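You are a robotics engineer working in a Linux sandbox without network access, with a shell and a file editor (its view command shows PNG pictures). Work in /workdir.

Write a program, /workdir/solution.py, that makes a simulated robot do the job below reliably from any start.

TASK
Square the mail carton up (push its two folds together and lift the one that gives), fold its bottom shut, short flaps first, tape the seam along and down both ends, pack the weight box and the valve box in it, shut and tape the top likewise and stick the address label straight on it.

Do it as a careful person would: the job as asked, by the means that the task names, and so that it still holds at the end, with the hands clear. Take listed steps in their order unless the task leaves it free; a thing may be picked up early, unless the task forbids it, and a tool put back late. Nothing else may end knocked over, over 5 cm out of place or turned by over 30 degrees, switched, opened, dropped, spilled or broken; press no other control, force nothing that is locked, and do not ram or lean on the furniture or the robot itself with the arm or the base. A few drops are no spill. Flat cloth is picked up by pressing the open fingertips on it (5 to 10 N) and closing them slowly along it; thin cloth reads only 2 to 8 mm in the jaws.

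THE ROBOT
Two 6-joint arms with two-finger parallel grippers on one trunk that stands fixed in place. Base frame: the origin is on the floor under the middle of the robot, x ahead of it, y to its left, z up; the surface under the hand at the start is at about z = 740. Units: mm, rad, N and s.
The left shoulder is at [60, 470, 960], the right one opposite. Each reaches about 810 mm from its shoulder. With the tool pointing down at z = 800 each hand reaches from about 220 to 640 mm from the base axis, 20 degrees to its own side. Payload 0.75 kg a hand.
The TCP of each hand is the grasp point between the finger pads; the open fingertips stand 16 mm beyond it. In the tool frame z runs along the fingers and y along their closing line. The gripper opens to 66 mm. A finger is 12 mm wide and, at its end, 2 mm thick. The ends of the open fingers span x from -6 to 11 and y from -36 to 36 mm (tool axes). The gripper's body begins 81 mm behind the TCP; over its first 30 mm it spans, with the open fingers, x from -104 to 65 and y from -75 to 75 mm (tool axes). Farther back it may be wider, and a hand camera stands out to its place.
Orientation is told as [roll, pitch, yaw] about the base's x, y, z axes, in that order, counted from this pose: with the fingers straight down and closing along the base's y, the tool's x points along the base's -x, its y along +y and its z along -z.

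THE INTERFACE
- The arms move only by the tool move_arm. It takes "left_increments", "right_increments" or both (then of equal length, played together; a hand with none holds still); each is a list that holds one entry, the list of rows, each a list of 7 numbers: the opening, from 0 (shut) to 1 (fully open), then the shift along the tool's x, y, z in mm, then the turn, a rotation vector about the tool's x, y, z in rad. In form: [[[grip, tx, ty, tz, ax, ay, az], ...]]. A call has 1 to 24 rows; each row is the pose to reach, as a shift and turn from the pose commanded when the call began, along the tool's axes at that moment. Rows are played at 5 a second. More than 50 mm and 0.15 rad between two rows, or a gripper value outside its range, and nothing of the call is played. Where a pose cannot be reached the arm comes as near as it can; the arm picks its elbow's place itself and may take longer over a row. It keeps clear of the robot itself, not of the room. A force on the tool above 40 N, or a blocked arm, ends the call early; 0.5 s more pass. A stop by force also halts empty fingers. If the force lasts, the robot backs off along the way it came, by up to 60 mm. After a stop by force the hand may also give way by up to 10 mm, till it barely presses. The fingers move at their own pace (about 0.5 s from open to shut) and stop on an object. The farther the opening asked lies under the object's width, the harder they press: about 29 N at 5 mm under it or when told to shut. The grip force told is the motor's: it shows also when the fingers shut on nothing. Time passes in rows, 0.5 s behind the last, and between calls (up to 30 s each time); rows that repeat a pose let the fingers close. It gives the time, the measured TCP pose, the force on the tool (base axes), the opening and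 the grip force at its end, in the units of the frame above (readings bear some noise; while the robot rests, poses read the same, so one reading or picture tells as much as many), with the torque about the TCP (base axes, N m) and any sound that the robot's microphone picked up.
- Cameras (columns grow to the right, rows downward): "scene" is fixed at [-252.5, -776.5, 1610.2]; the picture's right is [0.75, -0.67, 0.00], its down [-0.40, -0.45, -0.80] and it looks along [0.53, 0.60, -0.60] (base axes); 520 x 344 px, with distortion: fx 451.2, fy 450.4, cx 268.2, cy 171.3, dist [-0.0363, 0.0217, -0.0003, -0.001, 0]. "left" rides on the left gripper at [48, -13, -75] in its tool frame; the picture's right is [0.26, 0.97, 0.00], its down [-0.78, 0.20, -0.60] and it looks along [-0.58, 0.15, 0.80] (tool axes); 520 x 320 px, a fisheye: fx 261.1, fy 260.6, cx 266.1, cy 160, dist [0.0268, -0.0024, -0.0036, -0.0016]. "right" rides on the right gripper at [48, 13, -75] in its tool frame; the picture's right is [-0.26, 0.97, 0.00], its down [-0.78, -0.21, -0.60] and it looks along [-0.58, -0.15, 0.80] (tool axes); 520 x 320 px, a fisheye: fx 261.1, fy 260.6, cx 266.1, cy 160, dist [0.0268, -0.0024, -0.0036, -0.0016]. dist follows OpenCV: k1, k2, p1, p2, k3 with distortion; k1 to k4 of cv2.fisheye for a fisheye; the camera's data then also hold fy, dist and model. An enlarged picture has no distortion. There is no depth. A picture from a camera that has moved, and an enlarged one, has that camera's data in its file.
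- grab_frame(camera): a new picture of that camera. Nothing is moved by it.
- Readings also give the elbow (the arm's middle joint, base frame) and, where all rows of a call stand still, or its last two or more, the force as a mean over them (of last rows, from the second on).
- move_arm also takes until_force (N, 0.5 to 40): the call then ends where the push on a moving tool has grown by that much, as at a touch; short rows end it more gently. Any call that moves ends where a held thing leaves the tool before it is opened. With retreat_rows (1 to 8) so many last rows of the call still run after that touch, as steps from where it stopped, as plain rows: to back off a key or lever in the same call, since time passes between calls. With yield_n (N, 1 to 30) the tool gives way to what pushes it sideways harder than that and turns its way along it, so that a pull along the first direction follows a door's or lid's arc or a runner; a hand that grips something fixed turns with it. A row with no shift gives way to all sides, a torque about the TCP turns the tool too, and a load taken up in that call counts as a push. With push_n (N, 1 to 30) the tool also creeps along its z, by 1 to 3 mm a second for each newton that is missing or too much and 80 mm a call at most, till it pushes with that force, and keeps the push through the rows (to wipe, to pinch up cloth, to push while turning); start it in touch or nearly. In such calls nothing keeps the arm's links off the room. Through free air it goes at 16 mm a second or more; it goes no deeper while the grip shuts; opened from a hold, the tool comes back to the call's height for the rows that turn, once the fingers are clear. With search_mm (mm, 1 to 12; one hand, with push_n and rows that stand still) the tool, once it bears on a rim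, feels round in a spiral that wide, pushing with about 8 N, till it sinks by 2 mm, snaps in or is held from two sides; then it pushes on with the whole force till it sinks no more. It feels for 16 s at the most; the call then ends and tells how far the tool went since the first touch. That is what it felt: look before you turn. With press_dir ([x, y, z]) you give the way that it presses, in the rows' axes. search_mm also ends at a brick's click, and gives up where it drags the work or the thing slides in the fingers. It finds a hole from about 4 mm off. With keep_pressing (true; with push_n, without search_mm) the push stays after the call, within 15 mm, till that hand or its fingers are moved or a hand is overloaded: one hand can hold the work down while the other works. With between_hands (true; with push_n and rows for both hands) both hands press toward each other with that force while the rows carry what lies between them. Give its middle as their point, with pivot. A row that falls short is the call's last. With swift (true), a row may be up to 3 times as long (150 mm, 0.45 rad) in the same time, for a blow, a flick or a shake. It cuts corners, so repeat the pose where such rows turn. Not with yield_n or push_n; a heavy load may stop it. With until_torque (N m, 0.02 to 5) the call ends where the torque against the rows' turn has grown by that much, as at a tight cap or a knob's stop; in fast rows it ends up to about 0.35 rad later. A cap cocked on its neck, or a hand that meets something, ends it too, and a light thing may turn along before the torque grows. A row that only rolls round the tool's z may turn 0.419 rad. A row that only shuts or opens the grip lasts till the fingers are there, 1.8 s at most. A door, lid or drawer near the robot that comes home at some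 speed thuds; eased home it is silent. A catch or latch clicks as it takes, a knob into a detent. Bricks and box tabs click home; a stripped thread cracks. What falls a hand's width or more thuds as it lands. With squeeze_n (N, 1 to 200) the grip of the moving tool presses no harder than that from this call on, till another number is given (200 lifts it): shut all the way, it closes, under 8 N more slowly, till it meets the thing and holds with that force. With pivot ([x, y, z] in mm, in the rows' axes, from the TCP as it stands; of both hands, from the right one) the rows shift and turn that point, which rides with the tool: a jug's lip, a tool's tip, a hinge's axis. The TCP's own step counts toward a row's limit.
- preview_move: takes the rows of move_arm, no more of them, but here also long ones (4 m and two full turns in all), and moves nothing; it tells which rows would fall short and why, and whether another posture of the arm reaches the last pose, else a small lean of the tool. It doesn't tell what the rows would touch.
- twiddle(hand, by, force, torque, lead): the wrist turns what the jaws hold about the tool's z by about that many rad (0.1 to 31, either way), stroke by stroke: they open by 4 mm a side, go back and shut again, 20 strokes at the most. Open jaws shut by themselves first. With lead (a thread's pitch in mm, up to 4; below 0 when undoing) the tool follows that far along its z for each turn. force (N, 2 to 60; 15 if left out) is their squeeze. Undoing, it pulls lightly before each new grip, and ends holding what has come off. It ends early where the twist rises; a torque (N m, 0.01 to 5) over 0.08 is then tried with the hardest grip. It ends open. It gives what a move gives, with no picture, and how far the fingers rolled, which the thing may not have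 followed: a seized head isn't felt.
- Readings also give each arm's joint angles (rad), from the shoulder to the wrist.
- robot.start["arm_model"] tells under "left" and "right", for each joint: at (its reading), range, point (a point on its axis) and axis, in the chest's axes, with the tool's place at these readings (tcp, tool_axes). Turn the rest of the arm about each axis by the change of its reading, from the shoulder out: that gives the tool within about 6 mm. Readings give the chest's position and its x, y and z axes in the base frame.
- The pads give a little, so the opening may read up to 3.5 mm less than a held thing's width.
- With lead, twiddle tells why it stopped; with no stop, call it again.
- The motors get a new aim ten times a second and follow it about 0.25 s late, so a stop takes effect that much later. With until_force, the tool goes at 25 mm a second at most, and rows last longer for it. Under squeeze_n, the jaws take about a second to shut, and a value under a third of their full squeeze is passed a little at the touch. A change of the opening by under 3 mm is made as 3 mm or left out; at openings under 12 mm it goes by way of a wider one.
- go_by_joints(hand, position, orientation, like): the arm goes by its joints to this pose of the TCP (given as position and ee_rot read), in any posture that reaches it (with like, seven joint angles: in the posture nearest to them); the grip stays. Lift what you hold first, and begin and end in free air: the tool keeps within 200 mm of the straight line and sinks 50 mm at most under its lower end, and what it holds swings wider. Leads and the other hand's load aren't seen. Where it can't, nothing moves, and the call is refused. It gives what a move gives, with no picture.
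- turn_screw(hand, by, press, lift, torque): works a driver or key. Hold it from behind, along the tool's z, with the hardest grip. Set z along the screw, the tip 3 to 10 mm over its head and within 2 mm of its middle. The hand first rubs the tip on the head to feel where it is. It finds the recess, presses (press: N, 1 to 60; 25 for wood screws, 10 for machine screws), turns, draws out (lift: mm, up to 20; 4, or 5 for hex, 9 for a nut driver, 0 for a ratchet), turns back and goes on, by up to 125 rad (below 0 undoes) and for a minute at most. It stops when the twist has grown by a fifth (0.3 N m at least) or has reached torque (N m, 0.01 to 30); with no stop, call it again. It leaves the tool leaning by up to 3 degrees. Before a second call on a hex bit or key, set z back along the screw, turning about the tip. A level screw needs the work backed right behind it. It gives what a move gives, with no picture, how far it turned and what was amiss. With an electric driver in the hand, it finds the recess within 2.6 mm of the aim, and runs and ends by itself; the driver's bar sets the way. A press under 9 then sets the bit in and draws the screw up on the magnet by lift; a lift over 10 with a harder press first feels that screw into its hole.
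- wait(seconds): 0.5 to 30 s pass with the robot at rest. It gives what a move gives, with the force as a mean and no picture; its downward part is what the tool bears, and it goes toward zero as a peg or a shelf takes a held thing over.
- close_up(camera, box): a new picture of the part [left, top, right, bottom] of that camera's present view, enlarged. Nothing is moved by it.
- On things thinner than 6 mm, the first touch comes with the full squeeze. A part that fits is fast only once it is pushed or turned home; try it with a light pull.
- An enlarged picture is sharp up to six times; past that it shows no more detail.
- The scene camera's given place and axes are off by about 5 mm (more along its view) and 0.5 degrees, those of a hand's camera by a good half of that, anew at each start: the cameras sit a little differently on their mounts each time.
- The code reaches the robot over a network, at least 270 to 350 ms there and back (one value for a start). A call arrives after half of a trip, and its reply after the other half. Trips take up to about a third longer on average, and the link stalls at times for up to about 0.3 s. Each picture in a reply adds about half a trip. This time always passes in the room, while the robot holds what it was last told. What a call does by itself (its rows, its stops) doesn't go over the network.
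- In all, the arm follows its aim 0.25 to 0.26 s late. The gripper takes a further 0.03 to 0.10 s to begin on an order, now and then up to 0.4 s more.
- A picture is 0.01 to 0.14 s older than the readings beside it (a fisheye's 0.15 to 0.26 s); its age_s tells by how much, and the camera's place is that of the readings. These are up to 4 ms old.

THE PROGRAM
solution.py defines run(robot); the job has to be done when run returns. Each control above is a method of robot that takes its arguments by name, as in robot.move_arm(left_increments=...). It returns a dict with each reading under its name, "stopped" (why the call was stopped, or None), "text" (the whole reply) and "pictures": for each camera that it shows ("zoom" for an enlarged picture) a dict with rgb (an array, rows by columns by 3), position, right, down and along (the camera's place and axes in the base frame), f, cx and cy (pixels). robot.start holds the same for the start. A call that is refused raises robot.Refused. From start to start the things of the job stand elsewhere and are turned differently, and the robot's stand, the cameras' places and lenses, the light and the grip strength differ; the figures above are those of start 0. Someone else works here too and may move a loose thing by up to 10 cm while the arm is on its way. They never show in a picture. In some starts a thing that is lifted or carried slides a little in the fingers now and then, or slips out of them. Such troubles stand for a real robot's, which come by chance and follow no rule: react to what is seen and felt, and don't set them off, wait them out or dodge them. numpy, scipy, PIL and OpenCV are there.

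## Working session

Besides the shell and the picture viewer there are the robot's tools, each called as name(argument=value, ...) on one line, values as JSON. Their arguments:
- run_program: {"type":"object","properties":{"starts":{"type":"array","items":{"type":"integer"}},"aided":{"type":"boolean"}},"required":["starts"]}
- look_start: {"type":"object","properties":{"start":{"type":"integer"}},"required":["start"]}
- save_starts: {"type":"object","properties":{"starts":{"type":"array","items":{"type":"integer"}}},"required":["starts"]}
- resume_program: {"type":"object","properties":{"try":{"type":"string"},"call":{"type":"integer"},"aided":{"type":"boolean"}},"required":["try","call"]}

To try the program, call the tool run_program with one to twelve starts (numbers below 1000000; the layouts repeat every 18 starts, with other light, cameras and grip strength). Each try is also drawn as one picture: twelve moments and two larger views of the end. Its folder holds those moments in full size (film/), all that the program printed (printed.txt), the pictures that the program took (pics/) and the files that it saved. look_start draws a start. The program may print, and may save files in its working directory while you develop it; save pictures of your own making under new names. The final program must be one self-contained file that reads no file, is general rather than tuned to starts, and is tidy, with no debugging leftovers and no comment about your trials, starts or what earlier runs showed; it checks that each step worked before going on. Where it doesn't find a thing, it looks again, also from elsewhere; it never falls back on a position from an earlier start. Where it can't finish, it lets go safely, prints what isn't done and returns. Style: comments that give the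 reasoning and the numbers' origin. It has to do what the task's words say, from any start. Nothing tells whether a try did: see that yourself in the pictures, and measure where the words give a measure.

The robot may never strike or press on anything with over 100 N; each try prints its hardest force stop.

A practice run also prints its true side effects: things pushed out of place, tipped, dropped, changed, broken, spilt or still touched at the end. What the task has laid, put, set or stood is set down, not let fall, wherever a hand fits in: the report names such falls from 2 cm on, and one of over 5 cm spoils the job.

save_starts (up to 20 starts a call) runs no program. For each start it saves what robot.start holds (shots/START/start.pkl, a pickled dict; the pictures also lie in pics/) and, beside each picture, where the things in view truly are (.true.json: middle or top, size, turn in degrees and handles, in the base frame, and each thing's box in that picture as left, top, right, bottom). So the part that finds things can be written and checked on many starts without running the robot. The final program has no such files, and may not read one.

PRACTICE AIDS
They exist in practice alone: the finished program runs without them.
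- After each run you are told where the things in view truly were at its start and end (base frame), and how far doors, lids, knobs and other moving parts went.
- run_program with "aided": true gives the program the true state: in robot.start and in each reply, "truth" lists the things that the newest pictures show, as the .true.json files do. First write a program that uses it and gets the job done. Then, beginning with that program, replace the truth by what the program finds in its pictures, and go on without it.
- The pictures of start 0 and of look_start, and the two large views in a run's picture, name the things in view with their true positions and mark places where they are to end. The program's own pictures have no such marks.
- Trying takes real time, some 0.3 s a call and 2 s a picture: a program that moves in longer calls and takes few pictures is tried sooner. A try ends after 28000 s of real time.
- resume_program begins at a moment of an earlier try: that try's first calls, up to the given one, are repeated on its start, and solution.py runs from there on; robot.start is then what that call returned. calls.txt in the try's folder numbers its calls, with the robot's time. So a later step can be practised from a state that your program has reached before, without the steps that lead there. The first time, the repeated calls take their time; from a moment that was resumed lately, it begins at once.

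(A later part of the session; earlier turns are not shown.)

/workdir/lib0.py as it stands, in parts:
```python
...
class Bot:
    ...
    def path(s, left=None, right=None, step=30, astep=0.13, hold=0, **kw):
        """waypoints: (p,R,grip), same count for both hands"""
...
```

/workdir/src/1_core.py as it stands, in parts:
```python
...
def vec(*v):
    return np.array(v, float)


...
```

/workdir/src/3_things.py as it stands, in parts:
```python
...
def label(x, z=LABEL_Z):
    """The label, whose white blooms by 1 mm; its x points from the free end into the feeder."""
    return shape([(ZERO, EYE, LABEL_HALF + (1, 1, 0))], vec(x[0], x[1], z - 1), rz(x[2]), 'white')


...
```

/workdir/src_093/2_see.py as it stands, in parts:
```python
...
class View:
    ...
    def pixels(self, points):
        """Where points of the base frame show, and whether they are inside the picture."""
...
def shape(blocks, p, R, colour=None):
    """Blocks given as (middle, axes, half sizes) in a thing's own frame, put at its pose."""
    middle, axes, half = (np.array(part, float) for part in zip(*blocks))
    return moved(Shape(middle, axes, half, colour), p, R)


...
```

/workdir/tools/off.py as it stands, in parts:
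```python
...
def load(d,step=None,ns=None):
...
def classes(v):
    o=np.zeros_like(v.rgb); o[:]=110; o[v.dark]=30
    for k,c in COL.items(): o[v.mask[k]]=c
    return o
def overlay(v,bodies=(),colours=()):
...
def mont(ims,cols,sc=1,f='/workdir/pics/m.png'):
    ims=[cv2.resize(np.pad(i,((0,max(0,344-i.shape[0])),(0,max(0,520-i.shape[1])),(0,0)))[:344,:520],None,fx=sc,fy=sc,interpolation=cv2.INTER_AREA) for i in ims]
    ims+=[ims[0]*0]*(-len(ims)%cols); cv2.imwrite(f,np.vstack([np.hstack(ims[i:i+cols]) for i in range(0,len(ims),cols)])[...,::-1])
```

run_program(starts=[83,84,86,87,89,95], aided=true)

```text
start 83: the program ran to its end; ended at 1431 s after 611 calls; force stops 0; side effects: none; picture: runs/094_start83/film.png
truly, at the start (base frame, mm): mail carton middle [374.0, -161.0, 742.0], turned -71.0 degrees; weight box middle [400.0, 108.0, 758.0], turned -105.0 degrees; mail carton inside top [332.0, -176.0, 828.0], turned -71.0 degrees; valve box middle [284.0, 93.0, 760.0], turned -54.0 degrees; address label middle [502.0, 154.0, 815.0], turned -82.0 degrees; mail carton left bottom flap middle [277.0, -158.0, 749.0], turned to 0.0 degrees (shut 90.0, open 0.0); mail carton left wall middle [362.0, -128.0, 749.0], turned to 2.0 degrees (shut 90.0, open 0.0); mail carton front bottom flap middle [285.0, -192.0, 742.0], turned to 0.0 degrees (shut 90.0, open 0.0); mail carton left top flap middle [447.0, -98.0, 749.0], turned to 0.0 degrees (shut 90.0, open 0.0); mail carton front top flap middle [462.0, -130.0, 742.0], turned to 0.0 degrees (shut 90.0, open 0.0); mail carton back wall middle [430.0, -321.0, 752.0], turned to 178.0 degrees (shut 90.0, open 0.0); mail carton back bottom flap middle [342.0, -352.0, 752.0], turned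 to 0.0 degrees (shut 90.0, open 0.0); mail carton back top flap middle [519.0, -290.0, 752.0], turned to 0.0 degrees (shut 90.0, open 0.0); mail carton right bottom flap middle [357.0, -384.0, 745.0], turned to -0.0 degrees (shut 90.0, open 0.0); mail carton right wall middle [442.0, -355.0, 745.0], turned to 2.0 degrees (shut 90.0, open 0.0); label feeder middle [528.0, 157.0, 777.0], turned -82.0 degrees
truly, at the end (base frame, mm): mail carton middle [496.0, -156.0, 792.0], turned -61.0 degrees; address label middle [379.0, -219.0, 845.0], turned -152.0 degrees; red tape gun middle [453.0, -580.0, 769.0], turned 12.0 degrees; mail carton right top flap middle [458.0, -268.0, 837.0], turned to 93.3 degrees (shut 90.0, open 0.0); mail carton right wall middle [478.0, -305.0, 792.0], turned to 89.6 degrees (shut 90.0, open 0.0); mail carton back top flap middle [382.0, -220.0, 843.0], turned to 90.4 degrees (shut 90.0, open 0.0); mail carton back wall middle [344.0, -240.0, 792.0], turned to 90.4 degrees (shut 90.0, open 0.0); label feeder middle [528.0, 157.0, 777.0], turned -82.0 degrees
truly, parts that move: mail carton left bottom flap turns from 90 (shut) to 0 (open) degrees: 0 at the start, 0 to 147.4 on the way, 89.7 at the end; mail carton left wall turns from 90 (shut) to 0 (open) degrees: 2 at the start, 2 to 134.4 on the way, 89.6 at the end; mail carton front bottom flap turns from 90 (shut) to 0 (open) degrees: 0 at the start, 0 to 90.5 on the way, 90 at the end; mail carton left top flap turns from 90 (shut) to 0 (open) degrees: 0 at the start, 0 to 147.3 on the way, 91.6 at the end; mail carton front top flap turns from 90 (shut) to 0 (open) degrees: 0 at the start, -39.8 to 90.4 on the way, 90.4 at the end; mail carton back wall turns from 90 (shut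) to 0 (open) degrees: 178 at the start, 45.6 to 178 on the way, 90.4 at the end; mail carton back bottom flap turns from 90 (shut) to 0 (open) degrees: 0 at the start, 0 to 90.5 on the way, 90 at the end; mail carton back top flap turns from 90 (shut) to 0 (open) degrees: 0 at the start, -43.5 to 90.5 on the way, 90.4 at the end

start 84: the program ran to its end; ended at 1723 s after 751 calls; force stops 0; side effects: none; picture: runs/094_start84/film.png
truly, at the start (base frame, mm): weight box middle [445.0, 105.0, 758.0], turned -110.0 degrees; mail carton inside top [419.0, -115.0, 828.0], turned -92.0 degrees; valve box middle [322.0, 81.0, 760.0], turned -76.0 degrees; address label middle [576.0, 208.0, 815.0], turned -75.0 degrees; mail carton front bottom flap middle [370.0, -114.0, 742.0], turned to 0.0 degrees (shut 90.0, open 0.0); mail carton left bottom flap middle [375.0, -79.0, 749.0], turned to 0.0 degrees (shut 90.0, open 0.0); mail carton back bottom flap middle [365.0, -284.0, 752.0], turned to 0.0 degrees (shut 90.0, open 0.0); mail carton left wall middle [465.0, -82.0, 749.0], turned to 2.0 degrees (shut 90.0, open 0.0); mail carton back wall middle [458.0, -286.0, 752.0], turned to 178.0 degrees (shut 90.0, open 0.0); mail carton right bottom flap middle [367.0, -319.0, 745.0], turned to -0.0 degrees (shut 90.0, open 0.0); mail carton right wall middle [457.0, -322.0, 745.0], turned to 2.0 degrees (shut 90.0, open 0.0); mail carton front top flap middle [557.0, -120.0, 742.0], turned to 0.0 degrees (shut 90.0, open 0.0); mail carton left top flap middle [555.0, -84.0, 749.0], turned to 0.0 degrees (shut 90.0, open 0.0); mail carton back top flap middle [552.0, -289.0, 752.0], turned to 0.0 degrees (shut 90.0, open 0.0); mail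 carton right top flap middle [547.0, -324.0, 745.0], turned to -0.0 degrees (shut 90.0, open 0.0); label feeder middle [602.0, 215.0, 777.0], turned -75.0 degrees
truly, at the end (base frame, mm): mail carton middle [494.0, -157.0, 792.0], turned -63.0 degrees; address label middle [378.0, -220.0, 845.0], turned -153.0 degrees; red tape gun middle [462.0, -527.0, 769.0], turned 21.0 degrees; mail carton right top flap middle [453.0, -270.0, 837.0], turned to 93.0 degrees (shut 90.0, open 0.0); mail carton right wall middle [474.0, -307.0, 792.0], turned to 88.1 degrees (shut 90.0, open 0.0); mail carton back top flap middle [381.0, -222.0, 843.0], turned to 90.3 degrees (shut 90.0, open 0.0); mail carton back wall middle [342.0, -242.0, 792.0], turned to 91.9 degrees (shut 90.0, open 0.0); label feeder middle [597.0, 214.0, 777.0], turned -75.0 degrees
truly, parts that move: mail carton front bottom flap turns from 90 (shut) to 0 (open) degrees: 0 at the start, 0 to 90.3 on the way, 90 at the end; mail carton left bottom flap turns from 90 (shut) to 0 (open) degrees: 0 at the start, 0 to 147.8 on the way, 89.7 at the end; mail carton back bottom flap turns from 90 (shut) to 0 (open) degrees: 0 at the start, 0 to 90.4 on the way, 90 at the end; mail carton left wall turns from 90 (shut) to 0 (open) degrees: 2 at the start, 2 to 132.9 on the way, 88.1 at the end; mail carton back wall turns from 90 (shut) to 0 (open) degrees: 178 at the start, 47.1 to 178 on the way, 91.9 at the end; mail carton right bottom flap turns from 90 (shut) to 0 (open) degrees: -0 at the start, -0.1 to 153.3 on the way, 89.8 at the end; mail carton right wall turns from 90 (shut) to 0 (open) degrees: 2 at the start, 2 to 132.9 on the way, 88.1 at the end; mail carton front top flap turns from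 90 (shut) to 0 (open) degrees: 0 at the start, -43.7 to 90.3 on the way, 90.3 at the end
Trouble: an arm was stopped on its way.
Trouble: the fingers have caught the feeder's lip.

start 86: the program ran to its end; ended at 1577 s after 700 calls; force stops 0; side effects: none; picture: runs/094_start86/film.png
truly, at the start (base frame, mm): mail carton middle [474.0, -75.0, 742.0], turned -88.0 degrees; weight box middle [413.0, 220.0, 758.0], turned -70.0 degrees; mail carton inside top [429.0, -77.0, 828.0], turned -88.0 degrees; valve box middle [265.0, 31.0, 760.0], turned -89.0 degrees; address label middle [541.0, 166.0, 815.0], turned -106.0 degrees; label feeder middle [566.0, 159.0, 777.0], turned -106.0 degrees; mail carton left bottom flap middle [382.0, -43.0, 749.0], turned to 0.0 degrees (shut 90.0, open 0.0); mail carton front bottom flap middle [380.0, -79.0, 742.0], turned to 0.0 degrees (shut 90.0, open 0.0); mail carton back bottom flap middle [387.0, -248.0, 752.0], turned to 0.0 degrees (shut 90.0, open 0.0); mail carton left wall middle [472.0, -40.0, 749.0], turned to 2.0 degrees (shut 90.0, open 0.0); mail carton right bottom flap middle [393.0, -283.0, 745.0], turned to -0.0 degrees (shut 90.0, open 0.0); mail carton left top flap middle [562.0, -36.0, 749.0], turned to 0.0 degrees (shut 90.0, open 0.0); mail carton back wall middle [481.0, -244.0, 752.0], turned to 178.0 degrees (shut 90.0, open 0.0); mail carton right wall middle [482.0, -280.0, 745.0], turned to 2.0 degrees (shut 90.0, open 0.0); mail carton front top flap middle [568.0, -71.0, 742.0], turned to 0.0 degrees (shut 90.0, open 0.0)
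truly, at the end (base frame, mm): mail carton middle [494.0, -158.0, 792.0], turned -63.0 degrees; address label middle [373.0, -220.0, 845.0], turned -153.0 degrees; red tape gun middle [487.0, -429.0, 769.0], turned -9.0 degrees; mail carton right top flap middle [454.0, -269.0, 837.0], turned to 93.4 degrees (shut 90.0, open 0.0); mail carton right wall middle [474.0, -307.0, 792.0], turned to 89.5 degrees (shut 90.0, open 0.0); mail carton back top flap middle [379.0, -220.0, 843.0], turned to 90.4 degrees (shut 90.0, open 0.0); mail carton back wall middle [341.0, -240.0, 792.0], turned to 90.5 degrees (shut 90.0, open 0.0); label feeder middle [566.0, 159.0, 777.0], turned -106.0 degrees
truly, parts that move: mail carton left bottom flap turns from 90 (shut) to 0 (open) degrees: 0 at the start, 0 to 147.6 on the way, 89.7 at the end; mail carton front bottom flap turns from 90 (shut) to 0 (open) degrees: 0 at the start, 0 to 90.5 on the way, 90 at the end; mail carton back bottom flap turns from 90 (shut) to 0 (open) degrees: 0 at the start, 0 to 90.5 on the way, 90 at the end; mail carton left wall turns from 90 (shut) to 0 (open) degrees: 2 at the start, 2 to 135 on the way, 89.5 at the end; mail carton right bottom flap turns from 90 (shut) to 0 (open) degrees: -0 at the start, -0 to 153.4 on the way, 89.9 at the end; mail carton left top flap turns from 90 (shut) to 0 (open) degrees: 0 at the start, 0 to 148 on the way, 91.5 at the end; mail carton back wall turns from 90 (shut) to 0 (open) degrees: 178 at the start, 45 to 178 on the way, 90.5 at the end; mail carton right wall turns from 90 (shut) to 0 (open) degrees: 2 at the start, 2 to 135 on the way, 89.5 at the end
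Trouble: the weight box has moved.

start 87: the program ran to its end; ended at 2052 s after 911 calls; force stops 0; side effects: none; picture: runs/094_start87/film.png
truly, at the start (base frame, mm): mail carton middle [440.0, -15.0, 742.0], turned -90.0 degrees; weight box middle [448.0, 301.0, 758.0], turned 141.0 degrees; mail carton inside top [395.0, -15.0, 828.0], turned -90.0 degrees; valve box middle [328.0, 313.0, 760.0], turned 105.0 degrees; address label middle [565.0, 230.0, 815.0], turned -90.0 degrees; label feeder middle [591.0, 230.0, 777.0], turned -90.0 degrees; mail carton front bottom flap middle [346.0, -15.0, 742.0], turned to 0.0 degrees (shut 90.0, open 0.0); mail carton left bottom flap middle [350.0, 20.0, 749.0], turned to 0.0 degrees (shut 90.0, open 0.0); mail carton left wall middle [440.0, 20.0, 749.0], turned to 2.0 degrees (shut 90.0, open 0.0); mail carton back bottom flap middle [346.0, -185.0, 752.0], turned to 0.0 degrees (shut 90.0, open 0.0); mail carton back wall middle [440.0, -185.0, 752.0], turned to 178.0 degrees (shut 90.0, open 0.0); mail carton left top flap middle [530.0, 20.0, 749.0], turned to 0.0 degrees (shut 90.0, open 0.0); mail carton front top flap middle [534.0, -15.0, 742.0], turned to 0.0 degrees (shut 90.0, open 0.0); mail carton back top flap middle [534.0, -185.0, 752.0], turned to 0.0 degrees (shut 90.0, open 0.0)
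truly, at the end (base frame, mm): mail carton middle [495.0, -148.0, 792.0], turned -44.0 degrees; address label middle [556.0, 236.0, 815.0], turned -89.0 degrees; red tape gun middle [415.0, -536.0, 769.0], turned 9.0 degrees; mail carton back top flap middle [406.0, -243.0, 843.0], turned to 90.3 degrees (shut 90.0, open 0.0); mail carton back wall middle [376.0, -274.0, 792.0], turned to 90.7 degrees (shut 90.0, open 0.0); mail carton right top flap middle [492.0, -266.0, 837.0], turned to 92.4 degrees (shut 90.0, open 0.0); mail carton right wall middle [523.0, -296.0, 792.0], turned to 89.3 degrees (shut 90.0, open 0.0); label feeder middle [591.0, 230.0, 777.0], turned -90.0 degrees; mail carton front top flap middle [465.0, -179.0, 843.0], turned to 90.3 degrees (shut 90.0, open 0.0)
truly, parts that move: mail carton front bottom flap turns from 90 (shut) to 0 (open) degrees: 0 at the start, 0 to 90.6 on the way, 90 at the end; mail carton left bottom flap turns from 90 (shut) to 0 (open) degrees: 0 at the start, 0 to 147 on the way, 89.7 at the end; mail carton left wall turns from 90 (shut) to 0 (open) degrees: 2 at the start, 2 to 131.8 on the way, 89.3 at the end; mail carton back bottom flap turns from 90 (shut) to 0 (open) degrees: 0 at the start, 0 to 90.5 on the way, 90 at the end; mail carton back wall turns from 90 (shut) to 0 (open) degrees: 178 at the start, 48.2 to 178 on the way, 90.7 at the end; mail carton left top flap turns from 90 (shut) to 0 (open) degrees: 0 at the start, 0 to 146.7 on the way, 91.3 at the end; mail carton front top flap turns from 90 (shut) to 0 (open) degrees: 0 at the start, -42.8 to 90.4 on the way, 90.3 at the end; mail carton back top flap turns from 90 (shut) to 0 (open) degrees: 0 at the start, -45.2 to 90.4 on the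 way, 90.3 at the end
Trouble: the tape did not take all along.
Trouble: a place is out of reach.
Trouble: the label is not to be seen.
Trouble: the label has moved.
Trouble: a place is out of reach.
Trouble: a place is out of reach.
Trouble: a place is out of reach.

start 89: the program ran to its end; ended at 1570 s after 665 calls; force stops 0; side effects: none; picture: runs/094_start89/film.png
truly, at the start (base frame, mm): mail carton middle [381.0, -145.0, 742.0], turned -53.0 degrees; weight box middle [376.0, 64.0, 758.0], turned 58.0 degrees; mail carton inside top [345.0, -172.0, 828.0], turned -53.0 degrees; valve box middle [257.0, 77.0, 760.0], turned 102.0 degrees; address label middle [541.0, 78.0, 815.0], turned -89.0 degrees; mail carton left bottom flap middle [288.0, -170.0, 749.0], turned to 0.0 degrees (shut 90.0, open 0.0); mail carton left top flap middle [433.0, -63.0, 749.0], turned to 0.0 degrees (shut 90.0, open 0.0); label feeder middle [567.0, 79.0, 777.0], turned -89.0 degrees; mail carton front bottom flap middle [306.0, -201.0, 742.0], turned to 0.0 degrees (shut 90.0, open 0.0); mail carton left wall middle [360.0, -117.0, 749.0], turned to 2.0 degrees (shut 90.0, open 0.0); mail carton front top flap middle [457.0, -89.0, 742.0], turned to 0.0 degrees (shut 90.0, open 0.0); mail carton back bottom flap middle [407.0, -337.0, 752.0], turned to 0.0 degrees (shut 90.0, open 0.0); mail carton back wall middle [483.0, -281.0, 752.0], turned to 178.0 degrees (shut 90.0, open 0.0); mail carton right bottom flap middle [431.0, -363.0, 745.0], turned to -0.0 degrees (shut 90.0, open 0.0); mail carton back top flap middle [558.0, -226.0, 752.0], turned to 0.0 degrees (shut 90.0, open 0.0)
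truly, at the end (base frame, mm): mail carton middle [490.0, -159.0, 792.0], turned -61.0 degrees; address label middle [376.0, -221.0, 845.0], turned -151.0 degrees; red tape gun middle [483.0, -545.0, 769.0], turned 37.0 degrees; mail carton right top flap middle [452.0, -271.0, 837.0], turned to 93.2 degrees (shut 90.0, open 0.0); mail carton right wall middle [474.0, -309.0, 792.0], turned to 89.1 degrees (shut 90.0, open 0.0); mail carton back top flap middle [377.0, -224.0, 843.0], turned to 90.3 degrees (shut 90.0, open 0.0); mail carton back wall middle [339.0, -245.0, 792.0], turned to 90.9 degrees (shut 90.0, open 0.0); mail carton front top flap middle [452.0, -180.0, 843.0], turned to 90.3 degrees (shut 90.0, open 0.0)
truly, parts that move: mail carton left bottom flap turns from 90 (shut) to 0 (open) degrees: 0 at the start, 0 to 147.3 on the way, 89.7 at the end; mail carton left top flap turns from 90 (shut) to 0 (open) degrees: 0 at the start, 0 to 147 on the way, 90.6 at the end; mail carton front bottom flap turns from 90 (shut) to 0 (open) degrees: 0 at the start, 0 to 90.5 on the way, 90 at the end; mail carton left wall turns from 90 (shut) to 0 (open) degrees: 2 at the start, 2 to 133.6 on the way, 89.1 at the end; mail carton front top flap turns from 90 (shut) to 0 (open) degrees: 0 at the start, -42.6 to 90.4 on the way, 90.3 at the end; mail carton back bottom flap turns from 90 (shut) to 0 (open) degrees: 0 at the start, 0 to 90.4 on the way, 90 at the end; mail carton back wall turns from 90 (shut) to 0 (open) degrees: 178 at the start, 46.4 to 178 on the way, 90.9 at the end; mail carton right bottom flap turns from 90 (shut) to 0 (open) degrees: -0 at the start, -0 to 153.1 on the way, 89.7 at the end

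start 95: the program ran to its end; ended at 2228 s after 942 calls; force stops 0; side effects: none; picture: runs/094_start95/film.png
truly, at the start (base frame, mm): mail carton middle [380.0, -94.0, 742.0], turned -75.0 degrees; weight box middle [400.0, 222.0, 758.0], turned -134.0 degrees; mail carton inside top [337.0, -105.0, 828.0], turned -75.0 degrees; valve box middle [362.0, 101.0, 760.0], turned 174.0 degrees; address label middle [637.0, 123.0, 815.0], turned -117.0 degrees; mail carton left bottom flap middle [284.0, -83.0, 749.0], turned to 0.0 degrees (shut 90.0, open 0.0); mail carton left wall middle [371.0, -60.0, 749.0], turned to 2.0 degrees (shut 90.0, open 0.0); mail carton front bottom flap middle [289.0, -118.0, 742.0], turned to 0.0 degrees (shut 90.0, open 0.0); mail carton left top flap middle [458.0, -36.0, 749.0], turned to 0.0 degrees (shut 90.0, open 0.0); mail carton front top flap middle [471.0, -69.0, 742.0], turned to 0.0 degrees (shut 90.0, open 0.0); mail carton back wall middle [424.0, -258.0, 752.0], turned to 178.0 degrees (shut 90.0, open 0.0); mail carton back bottom flap middle [333.0, -282.0, 752.0], turned to 0.0 degrees (shut 90.0, open 0.0); mail carton right bottom flap middle [346.0, -315.0, 745.0], turned to -0.0 degrees (shut 90.0, open 0.0); mail carton right wall middle [433.0, -292.0, 745.0], turned to 2.0 degrees (shut 90.0, open 0.0); mail carton back top flap middle [515.0, -233.0, 752.0], turned to 0.0 degrees (shut 90.0, open 0.0); mail carton right top flap middle [520.0, -268.0, 745.0], turned to -0.0 degrees (shut 90.0, open 0.0)
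truly, at the end (base frame, mm): mail carton middle [490.0, -163.0, 792.0], turned -61.0 degrees; address label middle [376.0, -225.0, 845.0], turned -151.0 degrees; red tape gun middle [541.0, -580.0, 769.0], turned 10.0 degrees; mail carton right top flap middle [452.0, -273.0, 837.0], turned to 92.5 degrees (shut 90.0, open 0.0); mail carton right wall middle [472.0, -311.0, 792.0], turned to 90.1 degrees (shut 90.0, open 0.0); mail carton back top flap middle [375.0, -225.0, 843.0], turned to 90.3 degrees (shut 90.0, open 0.0); mail carton back wall middle [337.0, -246.0, 792.0], turned to 89.9 degrees (shut 90.0, open 0.0); mail carton front top flap middle [452.0, -184.0, 843.0], turned to 90.4 degrees (shut 90.0, open 0.0)
truly, parts that move: mail carton left bottom flap turns from 90 (shut) to 0 (open) degrees: 0 at the start, 0 to 146.6 on the way, 89.7 at the end; mail carton left wall turns from 90 (shut) to 0 (open) degrees: 2 at the start, 2 to 134 on the way, 90.1 at the end; mail carton front bottom flap turns from 90 (shut) to 0 (open) degrees: 0 at the start, 0 to 90.5 on the way, 90 at the end; mail carton left top flap turns from 90 (shut) to 0 (open) degrees: 0 at the start, 0 to 146.9 on the way, 91.4 at the end; mail carton front top flap turns from 90 (shut) to 0 (open) degrees: 0 at the start, -41.4 to 90.4 on the way, 90.4 at the end; mail carton back wall turns from 90 (shut) to 0 (open) degrees: 178 at the start, 46 to 178 on the way, 89.9 at the end; mail carton back bottom flap turns from 90 (shut) to 0 (open) degrees: 0 at the start, 0 to 90.5 on the way, 90 at the end; mail carton right bottom flap turns from 90 (shut) to 0 (open) degrees: -0 at the start, -0 to 153.4 on the way, 89.8 at the end
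Trouble: the tape did not take all along.
Trouble: the tape did not take all along.
Trouble: the label has moved.
```

```bash
cd /workdir && for s in 83 84 86 87 89 95; do echo "--- $s"; grep -E "TROUBLE|STOPPED|FAILED|END|disturb|label held|@ label|tape lies|HOOKERR" runs/094_start$s/log.txt | sed 's/stopped in //; s/the force on the tool passed its limit/FORCE/; s/ | .*//' | cut -c1-170; done
```

```text
--- 83
@ tape lies True
@ tape lies True
@ label held [ 5.9 -5.3  1.6] skew 5.729577951308233
@ label [ 374.1 -223.1  117.6] n 266 true [379.0, -219.0, 845.0] -152.0 carton -61.0
===== END
--- 84
@ tape lies True
===== 7 disturb cpu 34
@ disturb -0.6000000000000001 6.15611521608074
592 1338 lift_gun:391/follow:32 r[410 -577 877] e[0 0 0] F[0 -1 2] g0.0 STOPPED row 16 (right hand): the held thing left the tool; the commanded pose is now th
@ TROUBLE an arm was stopped on its way ['seal:515', 'take_gun:423', 'lift_gun:391', 'follow:32', 'move:-1315', 'play:-1360', 'go_on:-1346'] 
@ tape lies True
@ TROUBLE the fingers have caught the feeder's lip ['stick_label:595', 'take_label:572', 'arrived:36', 'check:-1602'] 
@ label held [ 5.8 -4.3 -0.2] skew 5.729577951308233
@ label [ 377.8 -222.3  116.9] n 241 true [378.0, -220.0, 845.0] -153.0 carton -63.0
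===== END
--- 86
@ tape lies True
===== 7 disturb cpu 36
@ disturb 0.1 7.45105190867791
@ TROUBLE the weight box has moved ['pack:136', 'put_inside:161', 'take_box:66', 'close_in:49', 'glance:-46'] 
@ tape lies True
@ label held [ 5.8 -1.3 -4.6] skew 5.729577951308233
@ label [ 374.  -222.5  117.1] n 287 true [373.0, -220.0, 845.0] -153.0 carton -63.0
===== END
--- 87
@ tape lies False
@ TROUBLE the tape did not take all along ['seal:522', 'check:-1602'] 
@ tape lies True
@ TROUBLE a place is out of reach ['pack:136', 'put_inside:158', 'carry:111', 'follow:32', 'move:-1318', 'check:-1602'] 
@ tape lies True
===== 13 disturb cpu 78
@ disturb -0.5 8.0
@ TROUBLE the label is not to be seen ['stick_label:595', 'take_label:556', 'look:-59'] 
@ TROUBLE the label has moved ['stick_label:595', 'take_label:565', 'glance:-46'] 
@ label held [-17.3  -9.3   1.2] skew -11.459155902616466
@ TROUBLE a place is out of reach ['stick_label:600', 'follow:32', 'move:-1318', 'check:-1602'] 
@ label held [-18.1 -10.6   1.6] skew -11.459155902616466
@ TROUBLE a place is out of reach ['stick_label:600', 'follow:32', 'move:-1318', 'check:-1602'] 
@ label held [-18.5 -12.9   0.3] skew -11.459155902616466
@ TROUBLE a place is out of reach ['stick_label:600', 'follow:32', 'move:-1318', 'check:-1602'] 
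===== FAILED
===== END
--- 89
@ tape lies True
@ tape lies True
@ label held [ 5.8 -4.2  2.4] skew 5.729577951308233
@ label [ 375.5 -221.7  119. ] n 271 true [376.0, -221.0, 845.0] -151.0 carton -61.0
===== END
--- 95
@ tape lies False
@ TROUBLE the tape did not take all along ['seal:522', 'check:-1602'] 
@ tape lies False
@ TROUBLE the tape did not take all along ['seal:522', 'check:-1602'] 
@ tape lies True
===== 11 disturb cpu 71
@ disturb 0.4 8.0
@ tape lies True
@ TROUBLE the label has moved ['stick_label:595', 'take_label:565', 'glance:-46'] 
@ label held [ 4.7 -3.9  5. ] skew 5.729577951308233
@ label [ 373.2 -222.7  119.3] n 266 true [376.0, -225.0, 845.0] -151.0 carton -61.0
===== END
```

```bash
cd /workdir && grep -E "look label|@ cal" runs/094_start87/log.txt runs/094_start95/log.txt | cut -c10-170; sed -n '/    def outlook/,$p' src/6_look.py
```

```text
start87/log.txt:@ cal err [-0.9 -1.3 -0.4] err [ 1.  -0.7 -0.4] err [ 0.8  0.5 -0.8] err [-0.3 -2.1 -0.4] err [-2.2 -1.7 -0.2]
start87/log.txt:@ look label [555 242 -1] err [-10.4 12.1 -0.9] n27 w0.02 s0.6 |
start87/log.txt:@ look label [563 229 0] err [-1.5 -1. 0. ] n152 w0.01 s0.4 |
start87/log.txt:@ look label [578 242 -1] err [13.4 11.8 -0.7] n37 w0.02 s0.9 |
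start87/log.txt:@ look label [565 228 0] err [-0.5 -1.8 -0.1] n340 w0.01 s0.3 |
start87/log.txt:@ look label [578 231 0] err [13.3 1.3 -0.4] n139 w0.01 s0.9 |
start87/log.txt:@ look label [553 225 -7] err [-12.4 -4.7 -7. ] n43 w0.02 s0.6 |
start87/log.txt:@ look label [563 228 0] err [-1.5 -1.7 -0. ] n280 w0.01 s0.3 |
start95/log.txt:@ cal err [-1.5  3.1  0.3] err [-2.1  4.   0.7] err [-2.   3.5  0.7] err [-3.5  5.9  1.4] err [-0.   5.1  0.7]
start95/log.txt:@ look label [634 128 -27] err [-3. 4.9 0.3] n161 w0.01 s0.3 |
start95/log.txt:@ look label [647 125 -39] err [10. 2.4 -11.8] n65 w0.02 s0.6 |
start95/log.txt:@ look label [634 128 -26] err [-3.4 4.8 0.5] n192 w0.01 s0.3 |
start95/log.txt:@ look label [631 128 -26] err [-5.7 5.4 0.6] n152 w0.01 s0.3 |
    def outlook(self, name, point, away, bearing=None):
        """Brings a hand's camera to look down at a point from `away` mm; each new try, from elsewhere."""
        arm, lens = self.arms[name], self.first[name]
        bearing = np.arctan2(*(point - arm.shoulder)[1::-1]) if bearing is None else bearing
        obstacles = self.obstacles(other=name)

        def aim(option):
            R = rz(bearing + option[0]) @ ry(-option[1]) @ DOWN
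            return Aim(point - R @ (lens.origin + away * lens.axes[:, 2]), R, 1)

        wanted = 0.5 * np.sin(2.1 * self.tries)
        option, room = best(product(np.arange(-5, 6) * 0.25, (-0.15, 0, 0.15, 0.3, 0.45, 0.6)),
                            lambda option, floor: self.rehearse(name, [aim(option)], obstacles, None, floor)[0],
                            lambda option: 4 * abs(option[0] - wanted) + 6 * abs(option[1]))
        if room > 5:
            self.travel(name, aim(option))

    def locate(self, name, hands, guesses=(), wider=0):
        """Fits a thing, about where it was, to new pictures from the hands and the scene camera."""
        x = self.x[name]
        point, radius = bounds(self.model(name)(x))
        self.views = [self.view(hand_name) for hand_name in hands] + [self.close_up(point, radius + 60 + wider)]
        spread = np.r_[ANYWHERE, (0.06, 0.1, 0.4, 0.4) if self.height else (0.4,)][:len(x)]
        found = find(self.views, self.model(name), [x, *guesses], spread, wider)
        if name == 'tape gun':    # if it has slipped from the hand, it may lie on either side
            other = find(self.views, partial(gun, side=-self.gun_side), [x], spread, wider)
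            if sure(other) and merit(other) > 1.15 * merit(found):
                self.gun_side, found = -self.gun_side, other
        return found

    def look(self, name, *hands, stay=()):
        """Finds a thing anew, from outlooks of some hands and from where others `stay`.

        If it is not there, they look farther afield, and then closely at the likeliest place.
        """
        for wider in (0, 250, 0):
            x = self.x[name]
            point, radius = bounds(self.model(name)(x))
            for hand_name in hands:
                self.outlook(hand_name, point, 200 + max(radius, 0.6 * wider))
            # Card springs back by more or less than expected, so several angles are tried.
            guesses = {3: [], 4: [np.r_[x[:3], a] for a in (0.035, 0.5, 1, 1.5)],
                       7: [np.r_[x[:5], a, a] for a in (-0.4, 0, 0.9, 1.55)]}[len(x)]
            found = self.locate(name, hands + stay, guesses, wider)
            if sure(found) or wider and found.points > 20 and found.wrong < 0.12:
                self.place(name, found.x)
                if not wider:
                    return self.x[name]
        raise Trouble(f'the {name} is not to be seen')

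    def glance(self, name, *hands):
        """A last look from where the hands are, since someone may have moved the thing.

        Such pictures may show little of it, so they count as far as they are sure: against 1.5 mm
        and 1 degree for what was known before.
        """
        x, found = self.x[name], self.locate(name, hands)
        change = found.x - x
        check(found.points > 25 and found.wrong < 0.4, f'the {name} is not to be seen')
        if (np.abs(change) - 3 * found.sigma > np.r_[10, 10, 0.1, [np.inf] * (len(x) - 3)]).any():
            self.place(name, found.x)
            raise Trouble(f'the {name} has moved')
        self.place(name, x + change / (1 + (found.sigma / np.r_[1.5, 1.5, [0.017] * (len(x) - 2)]) ** 2))
        return self.x[name]

    def lies_inside(self, name):
        """Whether a box's colour shows in the open carton. Its top covers 0.12 or more of the places tested."""
        carton = Place(self.x['carton'], TABLE + 60)
        self.outlook('right', carton.p, 300)
        view = self.view('right')
        places = np.array([carton.at(x, y, 0) for x, y in product(range(-70, 71, 10), range(-90, 91, 10))])
        return view.sample(view.mask[BOXES[name][0]], places).mean() > 0.04

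    def tape_lies(self):
        """Whether the strip is unbroken along the seam and for 50 mm down each end wall."""
        carton = Place(self.x['carton'], self.height)
        for name, side in SIDE.items():
            self.outlook(name, carton.at(0, side * END, FACE), 240, self.x['carton'][2] - side * np.pi / 2)
        carton = Place(self.look('carton', stay=tuple(SIDE)), self.height)
        seam = [carton.at(0, y, FACE) for y in np.arange(8 - END, END - 8)]
        walls = [tape_shade(view, [carton.at(0, side * END, FACE - z) for z in range(8, 53)], carton)
                 for view, side in zip(self.views, SIDE.values())]
        # On a wall, the other strip may leave but 4 mm of a gap to be seen.
        return (unbroken(np.fmin(*(tape_shade(view, seam, carton) for view in self.views[:2])), 8)
                and all(unbroken(shade, 2) for shade in walls))


def tape_shade(view, line, carton):
    """By how much the log ratio of blue to green on a line differs from that of the card beside it.

    Tape gives -0.16 or less. Where a hand hides the card, there is no number.
    """
    def ratio(*across):
        points = np.vstack([line + x * carton.R[:, 0] for x in across])
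        blue, light = (view.sample(view.hue[..., k], points).reshape(len(across), -1) for k in (1, 2))
        return np.where((blue < -0.15) | (light > 0.53), blue, np.nan).mean(0)

    return ratio(-14, -7, 0, 7, 14) - np.fmax(ratio(-44, -39, -34), ratio(34, 39, 44))


def unbroken(shade, gap):
    """Whether a line is mostly in view and has no pale stretch of `gap` mm."""
    seen = shade[np.isfinite(shade)]
    if len(seen) < 0.6 * len(shade):
        return False
    pale = seen > np.minimum(-0.08, 0.6 * median_filter(seen, 15))
    return np.convolve(pale, np.ones(gap)).max() < gap
```

```bash
cd /workdir && sed -n '/^class View/,/^Shape\|^def shape/p' src/2_see.py | head -90; sed -n '/^def edge_points\|^def outline/,$p' src/2_see.py | sed -n '1,140p'
```

```text
class View:
    """A picture, sorted into the colours of the things, and the camera that took it."""

    def __init__(self, picture, mount):
        self.mount = mount
        self.origin = np.array(picture['position'])
        self.axes = np.column_stack([picture[k] for k in ('right', 'down', 'along')])
        if isinstance(mount, Arm):
            p, R = mount.told
            self.q, self.origin, self.axes = mount.now, R.T @ (self.origin - p), R.T @ self.axes
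        self.focal = vec(picture['f'], picture.get('fy', picture['f']))
        self.middle = vec(picture['cx'], picture['cy'])
        self.fisheye = picture.get('model') == 'fisheye'
        k = np.r_[picture.get('dist', []), np.zeros(5)]
        self.dist = k[:4] if self.fisheye else k[:2]       # the other terms are under 0.3 px
        # Log colour ratios hardly change with the light. The cast is taken out by the teal table,
        # whose ratios are green/red 0.32 and blue/green -0.025.
        r, g, b = np.log(cv2.GaussianBlur(np.float32(picture['rgb']), (0, 0), 0.7) + 2).transpose(2, 0, 1)
        gr, bg = g - r, b - g
        teal = (gr > 0.19) & (np.abs(bg) < 0.17) & (g > 4.2)
        if teal.sum() > 1500:
            gr = gr - np.clip(np.median(gr[teal]) - 0.32, -0.04, 0.08)
            bg = bg - np.median(bg[teal]) - 0.025
        level = np.median(g[teal]) if teal.any() else 5.0
        self.hue = np.dstack([gr, bg, 0.1 * g])
        lit = g > 3.3
        white = (np.abs(gr) < 0.13) & (np.abs(bg + 0.01) < 0.1) & (g > min(level + 0.08, 5.48))
        # Overexposed yellow has as much blue as card has, but no more red than green.
        yellow = (bg < -0.5) | (g > 5.3) & (bg < np.minimum(2.3 * gr - 0.27, -0.18))
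        self.mask = {'table': lit & (gr > 0.19) & (np.abs(bg + 0.025) < 0.15),
                     'card': lit & (gr < 0.08) & (gr > -0.55) & (bg < -0.17) & ~yellow,
                     'yellow': lit & (gr < 0.15) & (gr > -0.35) & yellow,
                     'blue': lit & (gr > 0.2) & (bg > 0.24),
                     'red': lit & (gr < -0.5) & (bg > -0.3),
                     'white': filled(cv2.morphologyEx(np.uint8(white), cv2.MORPH_CLOSE, np.ones((3, 3))))}
        self.dark = (np.abs(gr) < 0.19) & (np.abs(bg) < 0.17) & (g < level - 0.3) | ~lit
        self.outlines = {}

    def place(self):
        return self.mount.place(self)

    def stretch(self, r):
        return 1 + sum(k * r ** (2 * i + 2) for i, k in enumerate(self.dist))

    def pixels(self, points):
        """Where points of the base frame show, and whether they are inside the picture."""
        origin, axes = self.place()
        d = (points - origin) @ axes
        off = np.hypot(d[:, 0], d[:, 1]) + 1e-9
        angle = np.minimum(np.arctan2(off, d[:, 2]), 1.3)
        r = angle if self.fisheye else np.tan(np.minimum(angle, 0.9))
        uv = self.middle + self.focal * d[:, :2] * (r * self.stretch(r) / off)[:, None]
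        size = vec(*self.hue.shape[1::-1])
        return uv, (angle < 1.15) & ((uv > 1) & (uv < size - 2)).all(1)

    def rays(self, uv):
        """Unit rays of pixels, in the camera's axes."""
        xy = (uv - self.middle) / self.focal
        r = seen = np.linalg.norm(xy, axis=1) + 1e-9
        for _ in range(6):
            r = seen / self.stretch(r)
        angle = r if self.fisheye else np.arctan(r)
        return np.column_stack([xy * (np.sin(angle) / seen)[:, None], np.cos(angle)])

    def sample(self, layer, points):
        """A layer of the picture, such as a mask, where the points show; 0 outside the picture."""
        uv, inside = self.pixels(points)
        u, v = np.where(inside[:, None], uv + 0.5, 0).astype(int).T
        return inside * layer[v, u]

    def outline(self, colour):
        """Rays along a colour's border and their outward directions.

        Only borders against what lies behind the thing count, so an arm in front adds no edge.
        """
        if colour not in self.outlines:
            mask = self.mask[colour]
            behind = {'white': ~mask, 'red': ~mask & ~self.dark}.get(colour, self.mask['table'])
            v, u = np.nonzero(mask & (cv2.erode(np.uint8(mask), np.ones((3, 3))) == 0))
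            soft = cv2.GaussianBlur(np.float32(mask), (0, 0), 1.5)
            normal = unit(np.column_stack([-g[v, u] for g in np.gradient(soft)[::-1]]) + 1e-9)[::3]
            uv = np.column_stack([u, v])[::3]
            steps = np.arange(-3, 4.6, 0.5)
            line = (uv[:, None] + steps[:, None] * normal[:, None]).transpose(2, 0, 1)[::-1]
            good = (map_coordinates(np.uint8(mask), line[:, :, :3], order=0).all(1)
                    & map_coordinates(np.uint8(behind), line[:, :, -2:], order=0).all(1))
            uv, normal = uv[good], normal[good]
            hue = np.dstack([map_coordinates(self.hue[..., c], line[:, good], order=1) for c in range(3)])
            hue = hue - hue[:, :1]
            share = np.einsum('nsc,nc->ns', hue, hue[:, -1]) / ((hue[:, -1] ** 2).sum(1)[:, None] + 1e-9)
```

```bash
cd /workdir && ls -t tools | head -20 | tr '\n' ' '; cat tools/off.py | cut -c1-220 | head -40; sed -n 1,58p src/6_look.py
```

```text
mont.py u12.py u11.py dry2.py far.py u10.py u5.py dd.sh u8.py u9.py walls.py roll3.py u7.py u6.py roll2.py roll.py l2.sh sq.py w.sh res.py """offline helpers: from off import *"""
import sys,glob,pickle,json,time,numpy as np
exec(compile(''.join(open(f).read() for f in sorted(glob.glob('/workdir/src/[1-7]_*.py'))),'src','exec'))
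np.set_printoptions(precision=1,suppress=True,linewidth=200); D=np.degrees
def load(d,step=None,ns=None):
    d=glob.glob(f'/workdir/runs/{d}')[0]; M={'left':Arm('left'),'right':Arm('right'),'scene':Stand()}; V=[]
    for r in pickle.load(open(d+'/views.pkl','rb')):
        if step and r['step']!=step or ns and r['n'] not in ns: continue
        p=dict(r['pic']); p['rgb']=cv2.imdecode(np.frombuffer(p['rgb'],np.uint8),1); m=M[r['cam']]
        if r['cam']!='scene': m.read(r['reply'])
        for h in M: M[h].cal=r['cal'][h].copy()
        v=View(p,m); v.rgb=p['rgb']; v.truth=r['truth']; v.n=r['n']; v.cam=r['cam']; V.append(v)
    return V,M,json.load(open(d+'/truth.json'))
COL={'table':(0,110,110),'card':(190,140,80),'yellow':(255,240,0),'blue':(40,60,255),'red':(255,0,0),'white':(255,255,255)}
def classes(v):
    o=np.zeros_like(v.rgb); o[:]=110; o[v.dark]=30
    for k,c in COL.items(): o[v.mask[k]]=c
    return o
def overlay(v,bodies=(),colours=()):
    o=v.rgb.copy(); eye,axes=v.place()
    for c in colours:
        uv,ok=v.pixels(eye+v.outline(c)[0]@axes.T*100)
        for p in uv[ok]: o[int(p[1]+.5),int(p[0]+.5)]=(255,0,255)
    for b in bodies:
        e=silhouette(b,eye); uv,ok=v.pixels(eye+edge_planes(b,eye,*e)[0]*100)
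        for p in uv[ok]: cv2.circle(o,(int(p[0]+.5),int(p[1]+.5)),1,(0,0,255),-1)
    return o
def mont(ims,cols,sc=1,f='/workdir/pics/m.png'):
    ims=[cv2.resize(np.pad(i,((0,max(0,344-i.shape[0])),(0,max(0,520-i.shape[1])),(0,0)))[:344,:520],None,fx=sc,fy=sc,interpolation=cv2.INTER_AREA) for i in ims]
    ims+=[ims[0]*0]*(-len(ims)%cols); cv2.imwrite(f,np.vstack([np.hstack(ims[i:i+cols]) for i in range(0,len(ims),cols)])[...,::-1])
# ---------------------------------------------------------------------------- the looking

# Postures to survey the table from. Two of each arm look along its own side. The others are spread
# so that their pictures of the flat carton fix the arm's offsets to about 1.5 mm at the fingertips.
SURVEY = {
    'left': [(-0.08, -0.03, 1.66, -0.6, 1.52, -1.55), (-0.67, 0.19, 1.37, -0.51, 1.26, -2.08),
             (-0.96, 0.65, 1.15, -0.33, 0.49, -1.96), (-1.3, 0.66, 0.83, 0.32, 1.83, -1.08),
             (-1.46, 0.78, 1.06, 0.94, 1.06, 0.06), (-1.16, -0.15, 2.29, 0.59, 0.54, -0.83),
             (-0.51, 0.43, 1.68, -0.98, 1.27, -0.19), (-0.82, 0.79, 0.95, -0.75, 1.56, 1.01),
             (-0.78, 0.22, 2.02, -1.25, 0.48, 1.38)],
    'right': [(-0.55, -0.79, 2.49, 0.64, 0.98, -2.17), (0.4, 0.35, 1.75, 0.75, 1.72, -1.4),
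              (1.18, 0.47, 1.37, -0.57, 1.35, -0.66), (1.39, -0.2, 2.41, -1.25, 0.89, -1.99),
              (0.78, 0.4, 1.54, -0.43, 1.66, 1.2), (-0.11, 0.12, 2.0, 0.2, 1.52, -0.02),
              (-0.52, -0.52, 2.38, 1.01, 1.27, 0.62), (-0.07, -0.1, 1.74, 0.59, 1.6, 1.42),
              (-0.61, 0.22, 1.33, 0.49, 1.95, 0.99)]}
ANYWHERE = vec(50, 50, 0.3)       # spread of a pose that the pictures alone are to settle
SEEN = {'carton': flat, 'weight box': partial(box_seen, 'weight box'), 'valve box': partial(box_seen, 'valve box'),
        'label': label, 'tape gun': gun}


class Looker(Planner):
    """Finds the things and keeps their poses in self.x."""

    def __init__(self, robot):
        super().__init__(robot)
        self.stand = Stand()
        self.first = {name: View(picture, self.arms.get(name, self.stand))
                      for name, picture in robot.start['pictures'].items()}
        self.x = {}
        self.views = []           # those of the last look
        self.height = None        # of the carton's middle, once it stands
        self.gun_side = 1         # the side that the tape gun lies on
        self.tries = 0            # how often the present step has failed

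    def view(self, camera):
        picture = self.take(self.robot.grab_frame(camera=camera))['pictures'][camera]
        return View(picture, self.arms.get(camera, self.stand))

    def close_up(self, point, radius):
        uv = self.first['scene'].pixels(point + radius * np.vstack([EYE, -EYE]))[0]
        size = vec(*self.first['scene'].hue.shape[1::-1])
        box = np.r_[np.clip(uv.min(0) - 12, 0, size - 60), np.clip(uv.max(0) + 12, 60, size)]
        return View(self.robot.close_up(camera='scene', box=[int(v) for v in box])['pictures']['zoom'], self.stand)

    def model(self, name):
        if name == 'carton':
            return partial(standing, height=self.height) if self.height else lying
        return partial(gun, side=self.gun_side) if name == 'tape gun' else SEEN[name]

    def place(self, name, x):
        self.x[name] = x = vec(*x)
        if name == 'carton':
            self.things[name] = solid(self.model(name)(x), x[2])
        elif name == 'tape gun':
            self.things[name] = gun(x, GUN_BULK, self.gun_side)
        else:
            self.things[name] = box(name, x) if name in BOXES else feeder(x)
```

```bash
cd /workdir && grep -n -A8 "^def filled" src/2_see.py; sed -n '/^Fit\|^Found\|^def fit/,$p' src/2_see.py; cat > /tmp/t4.py <<'E'
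import sys; sys.path.insert(0,'/workdir/tools')
from off import *
V,M,T=load('094_start87','stick the label on')
print([(v.n,v.cam[0]) for v in V])
x=vec(565,230,0)
W=[v for i,v in enumerate(V) if v.cam=='left' and V[i-1].n!=v.n-1 or v.cam=='scene' and V[i-1].cam=='left' and V[i-2].n!=v.n-2]
ims=[]
for i in (0,1,8,9,10,11):
    v=W[i]; o=overlay(v,[label(x)],['white']); c=classes(v); uv=v.pixels(vec(565,230,815)[None])[0][0].astype(int); a=np.clip(uv[0]-130,0,max(0,o.shape[1]-260)); b=np.clip(uv[1]-150,0,max(0,o.shape[0]-300))
    ims.append(np.hstack([o[b:b+300,a:a+260],c[b:b+300,a:a+260]]))
mont(ims,2,f='/tmp/m.png')
E
python3 /tmp/t4.py
```

```text
111:def filled(mask):
112-    outer = cv2.findContours(mask, cv2.RETR_EXTERNAL, cv2.CHAIN_APPROX_SIMPLE)[0]
113-    return cv2.drawContours(np.zeros_like(mask), outer, -1, 1, -1) > 0
114-
115-
116-# A shape is a union of blocks: arrays of their middles, axes and half sizes.
117-Shape = namedtuple('Shape', 'middle axes half colour')
118-CORNERS = np.array([(x, y, z) for x in (-1, 1) for y in (-1, 1) for z in (-1, 1)], float)
119-EDGE_MIDDLES = np.array([np.roll((0, a, b), k) for k in range(3) for a in (-1, 1) for b in (-1, 1)], float)
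Fit = namedtuple('Fit', 'x sigma points wrong')
PIXEL = 260       # errors are counted in pixels of a hand camera


def fit(views, model, prior, spread, start=None, gates=(24, 16, 10, 6, 4, 3, 3)):
    """Fits model(x), a list of shapes, to the outlines of their colours in all views.

    Each outline point is paired with the nearest silhouette point that faces the same way, within
    a gate that narrows. Gives x, its standard errors, the number of points that agree and the
    share of the shapes through which the table shows, which is near 0 if the fit is right.
    """
    x = np.array(prior if start is None else start, float)
    for gate in gates:
        pairs = []
        for (n, body), view in product(enumerate(model(x)), views):
            rays, normals = view.outline(body.colour)
            eye, axes = view.place()
            edges = silhouette(body, eye)
            if len(rays) and len(edges[0]):
                ray, normal = (a @ axes for a in edge_planes(body, eye, *edges))
                scale = PIXEL if view.fisheye else 2 * PIXEL      # the scene camera is farther off
                far, k = cKDTree(np.hstack([ray * scale, normal * gate])).query(
                    np.hstack([rays * scale, normals * gate]))
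                near = (far < gate + 3) & (np.einsum('ni,ni->n', normal[k], normals) > 0.8)
                if near.any():
                    pairs.append((n, view, rays[near] * scale, [e[k[near]] for e in edges]))

        def errors(x):
            bodies, places = model(x), {view: view.place() for view in views}
            return np.concatenate([[]] + [
                np.einsum('ni,ni->n', edge_planes(bodies[n], places[view][0], *edges)[1] @ places[view][1], rays)
                for n, view, rays, edges in pairs])

        error = errors(x)
        slopes = np.column_stack([(errors(x + d) - error) * 1e3 for d in np.diag(spread) / 1e3])
        # The points of one outline share their errors, so an outline counts for 40 of them at most.
        trust = np.concatenate([[]] + [np.full(len(pair[2]), 40 / (40 + len(pair[2]))) for pair in pairs])
        change = np.zeros(len(x))
        for _ in range(4):
            weight = trust / (1 + ((error + slopes @ change) * 3 / gate) ** 2) * min(1, 6 / gate) ** 2
            normal_matrix = slopes.T @ (slopes * weight[:, None]) + np.eye(len(x))
            change = -np.linalg.solve(normal_matrix, slopes.T @ (weight * error) + (x - prior) / spread)
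        x = x + change * spread
    table = own = 0.1
    for body, view in product(model(x), views):
        inner = (body.middle[:, None] + 0.75 * (corners(body) - body.middle[:, None])).reshape(-1, 3)
        table += view.sample(view.mask['table'], inner).sum()
        own += view.sample(view.mask[body.colour], inner).sum()
    return Fit(x, np.sqrt(np.diag(np.linalg.inv(normal_matrix))) * spread,
               int((np.abs(error + slopes @ change) < 1.5).sum()), table / (table + own))


CELL = 4          # mm a cell in plans of the table, which cover all that the arms reach
PLAN = np.dstack(np.meshgrid(np.arange(120, 860, CELL), np.arange(-900, 800, CELL), indexing='ij'))


def votes(views, colour, z):
    """For each cell of the plan, in how many views its point at height z has the colour."""
    points = np.column_stack([PLAN.reshape(-1, 2), np.full(PLAN.size // 2, z)])
    return sum(np.float32(v.sample(v.mask[colour], points)) for v in views).reshape(PLAN.shape[:2])


def footprint(body, origin, size):
    """The cells that a shape covers, in a plan whose first cell lies at the origin."""
    plan = np.zeros(size, np.uint8)
    for block in corners(body):
        cv2.fillConvexPoly(plan, cv2.convexHull(np.int32((block[:, 1::-1] - origin[::-1]) / CELL + 0.5)), 1)
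    return filled(plan)


def search(views, model, yaws, zone):
    """Rough x, y and yaw of a thing: where, in the zone, its footprint best covers its colour."""
    body = model(vec(0, 0, 0))
    z = bounds(body)[0][2]
    own, table = votes(views, body.colour, z), votes(views, 'table', z)
    evidence = (own - table) / (own + table + 0.5)
    n = int(np.linalg.norm(corners(body)[..., :2], axis=2).max() / CELL) + 6
    best = []
    for yaw in yaws:
        inside = footprint(model(vec(0, 0, yaw)), vec(-n, -n) * CELL, (2 * n + 1,) * 2)
        ring = (cv2.dilate(np.uint8(inside), np.ones((9, 9))) > 0) & ~inside
        score = cv2.filter2D(evidence, -1, np.float32(inside / inside.sum() - 0.4 * ring / ring.sum()),
                             borderType=cv2.BORDER_CONSTANT)
        score[~zone] = -9
        best.append((score.max(), *PLAN.reshape(-1, 2)[score.argmax()], yaw))
    return vec(*max(best)[1:])


def find(views, model, guesses, spread, wider=0):
    """The fit that most points agree with, from each guess and from a search round the first."""
    x = guesses[0]
    turns = np.arange(-7, 8) if len(x) > 3 else np.arange(-14, 15)      # a small thing may have spun
    moved_to = search(views, lambda p: model(np.r_[p, x[3:]]), x[2] + 0.11 * turns, around(x, 160 + wider))
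    fits = [fit(views, lambda x: [model(x)], guess, spread) for guess in [*guesses, np.r_[moved_to, x[3:]]]]
    return max(fits, key=merit)


def merit(found):
    return found.points * (1 - found.wrong) ** 4


def sure(found):
    return found.points > 40 and found.wrong < 0.12 and found.sigma[:2].max() < 2.5 and found.sigma[2] < 0.025


def around(p, radius):
    return np.linalg.norm(PLAN - p[:2], axis=2) < radius


def depth(mask):
    """For each cell of the plan, how far inside the mask it lies; negative outside it."""
    inside, outside = (cv2.distanceTransform(np.uint8(m), cv2.DIST_L2, 5) for m in (mask, ~mask))
    return (inside - outside) * CELL


def on_plan(plan, points):
    cells = np.clip((points[:, :2] - PLAN[0, 0]) / CELL + 0.5, 0, vec(*plan.shape) - 1).astype(int)
    return plan[cells[:, 0], cells[:, 1]]


[(794, 'r'), (795, 'l'), (796, 's'), (801, 'l'), (802, 's'), (804, 'l'), (805, 's'), (807, 'l'), (808, 's'), (814, 'r'), (815, 'l'), (816, 's'), (819, 'l'), (820, 's'), (824, 'l'), (825, 's'), (833, 'r'), (834, 'l'), (835, 's'), (838, 'l'), (839, 's'), (843, 'l'), (844, 's'), (858, 'r'), (859, 's'), (860, 's'), (868, 'r'), (869, 'l'), (870, 's'), (877, 'r'), (878, 's'), (879, 's'), (887, 'r'), (888, 'l'), (889, 's'), (898, 'r'), (899, 's'), (900, 's')]
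```

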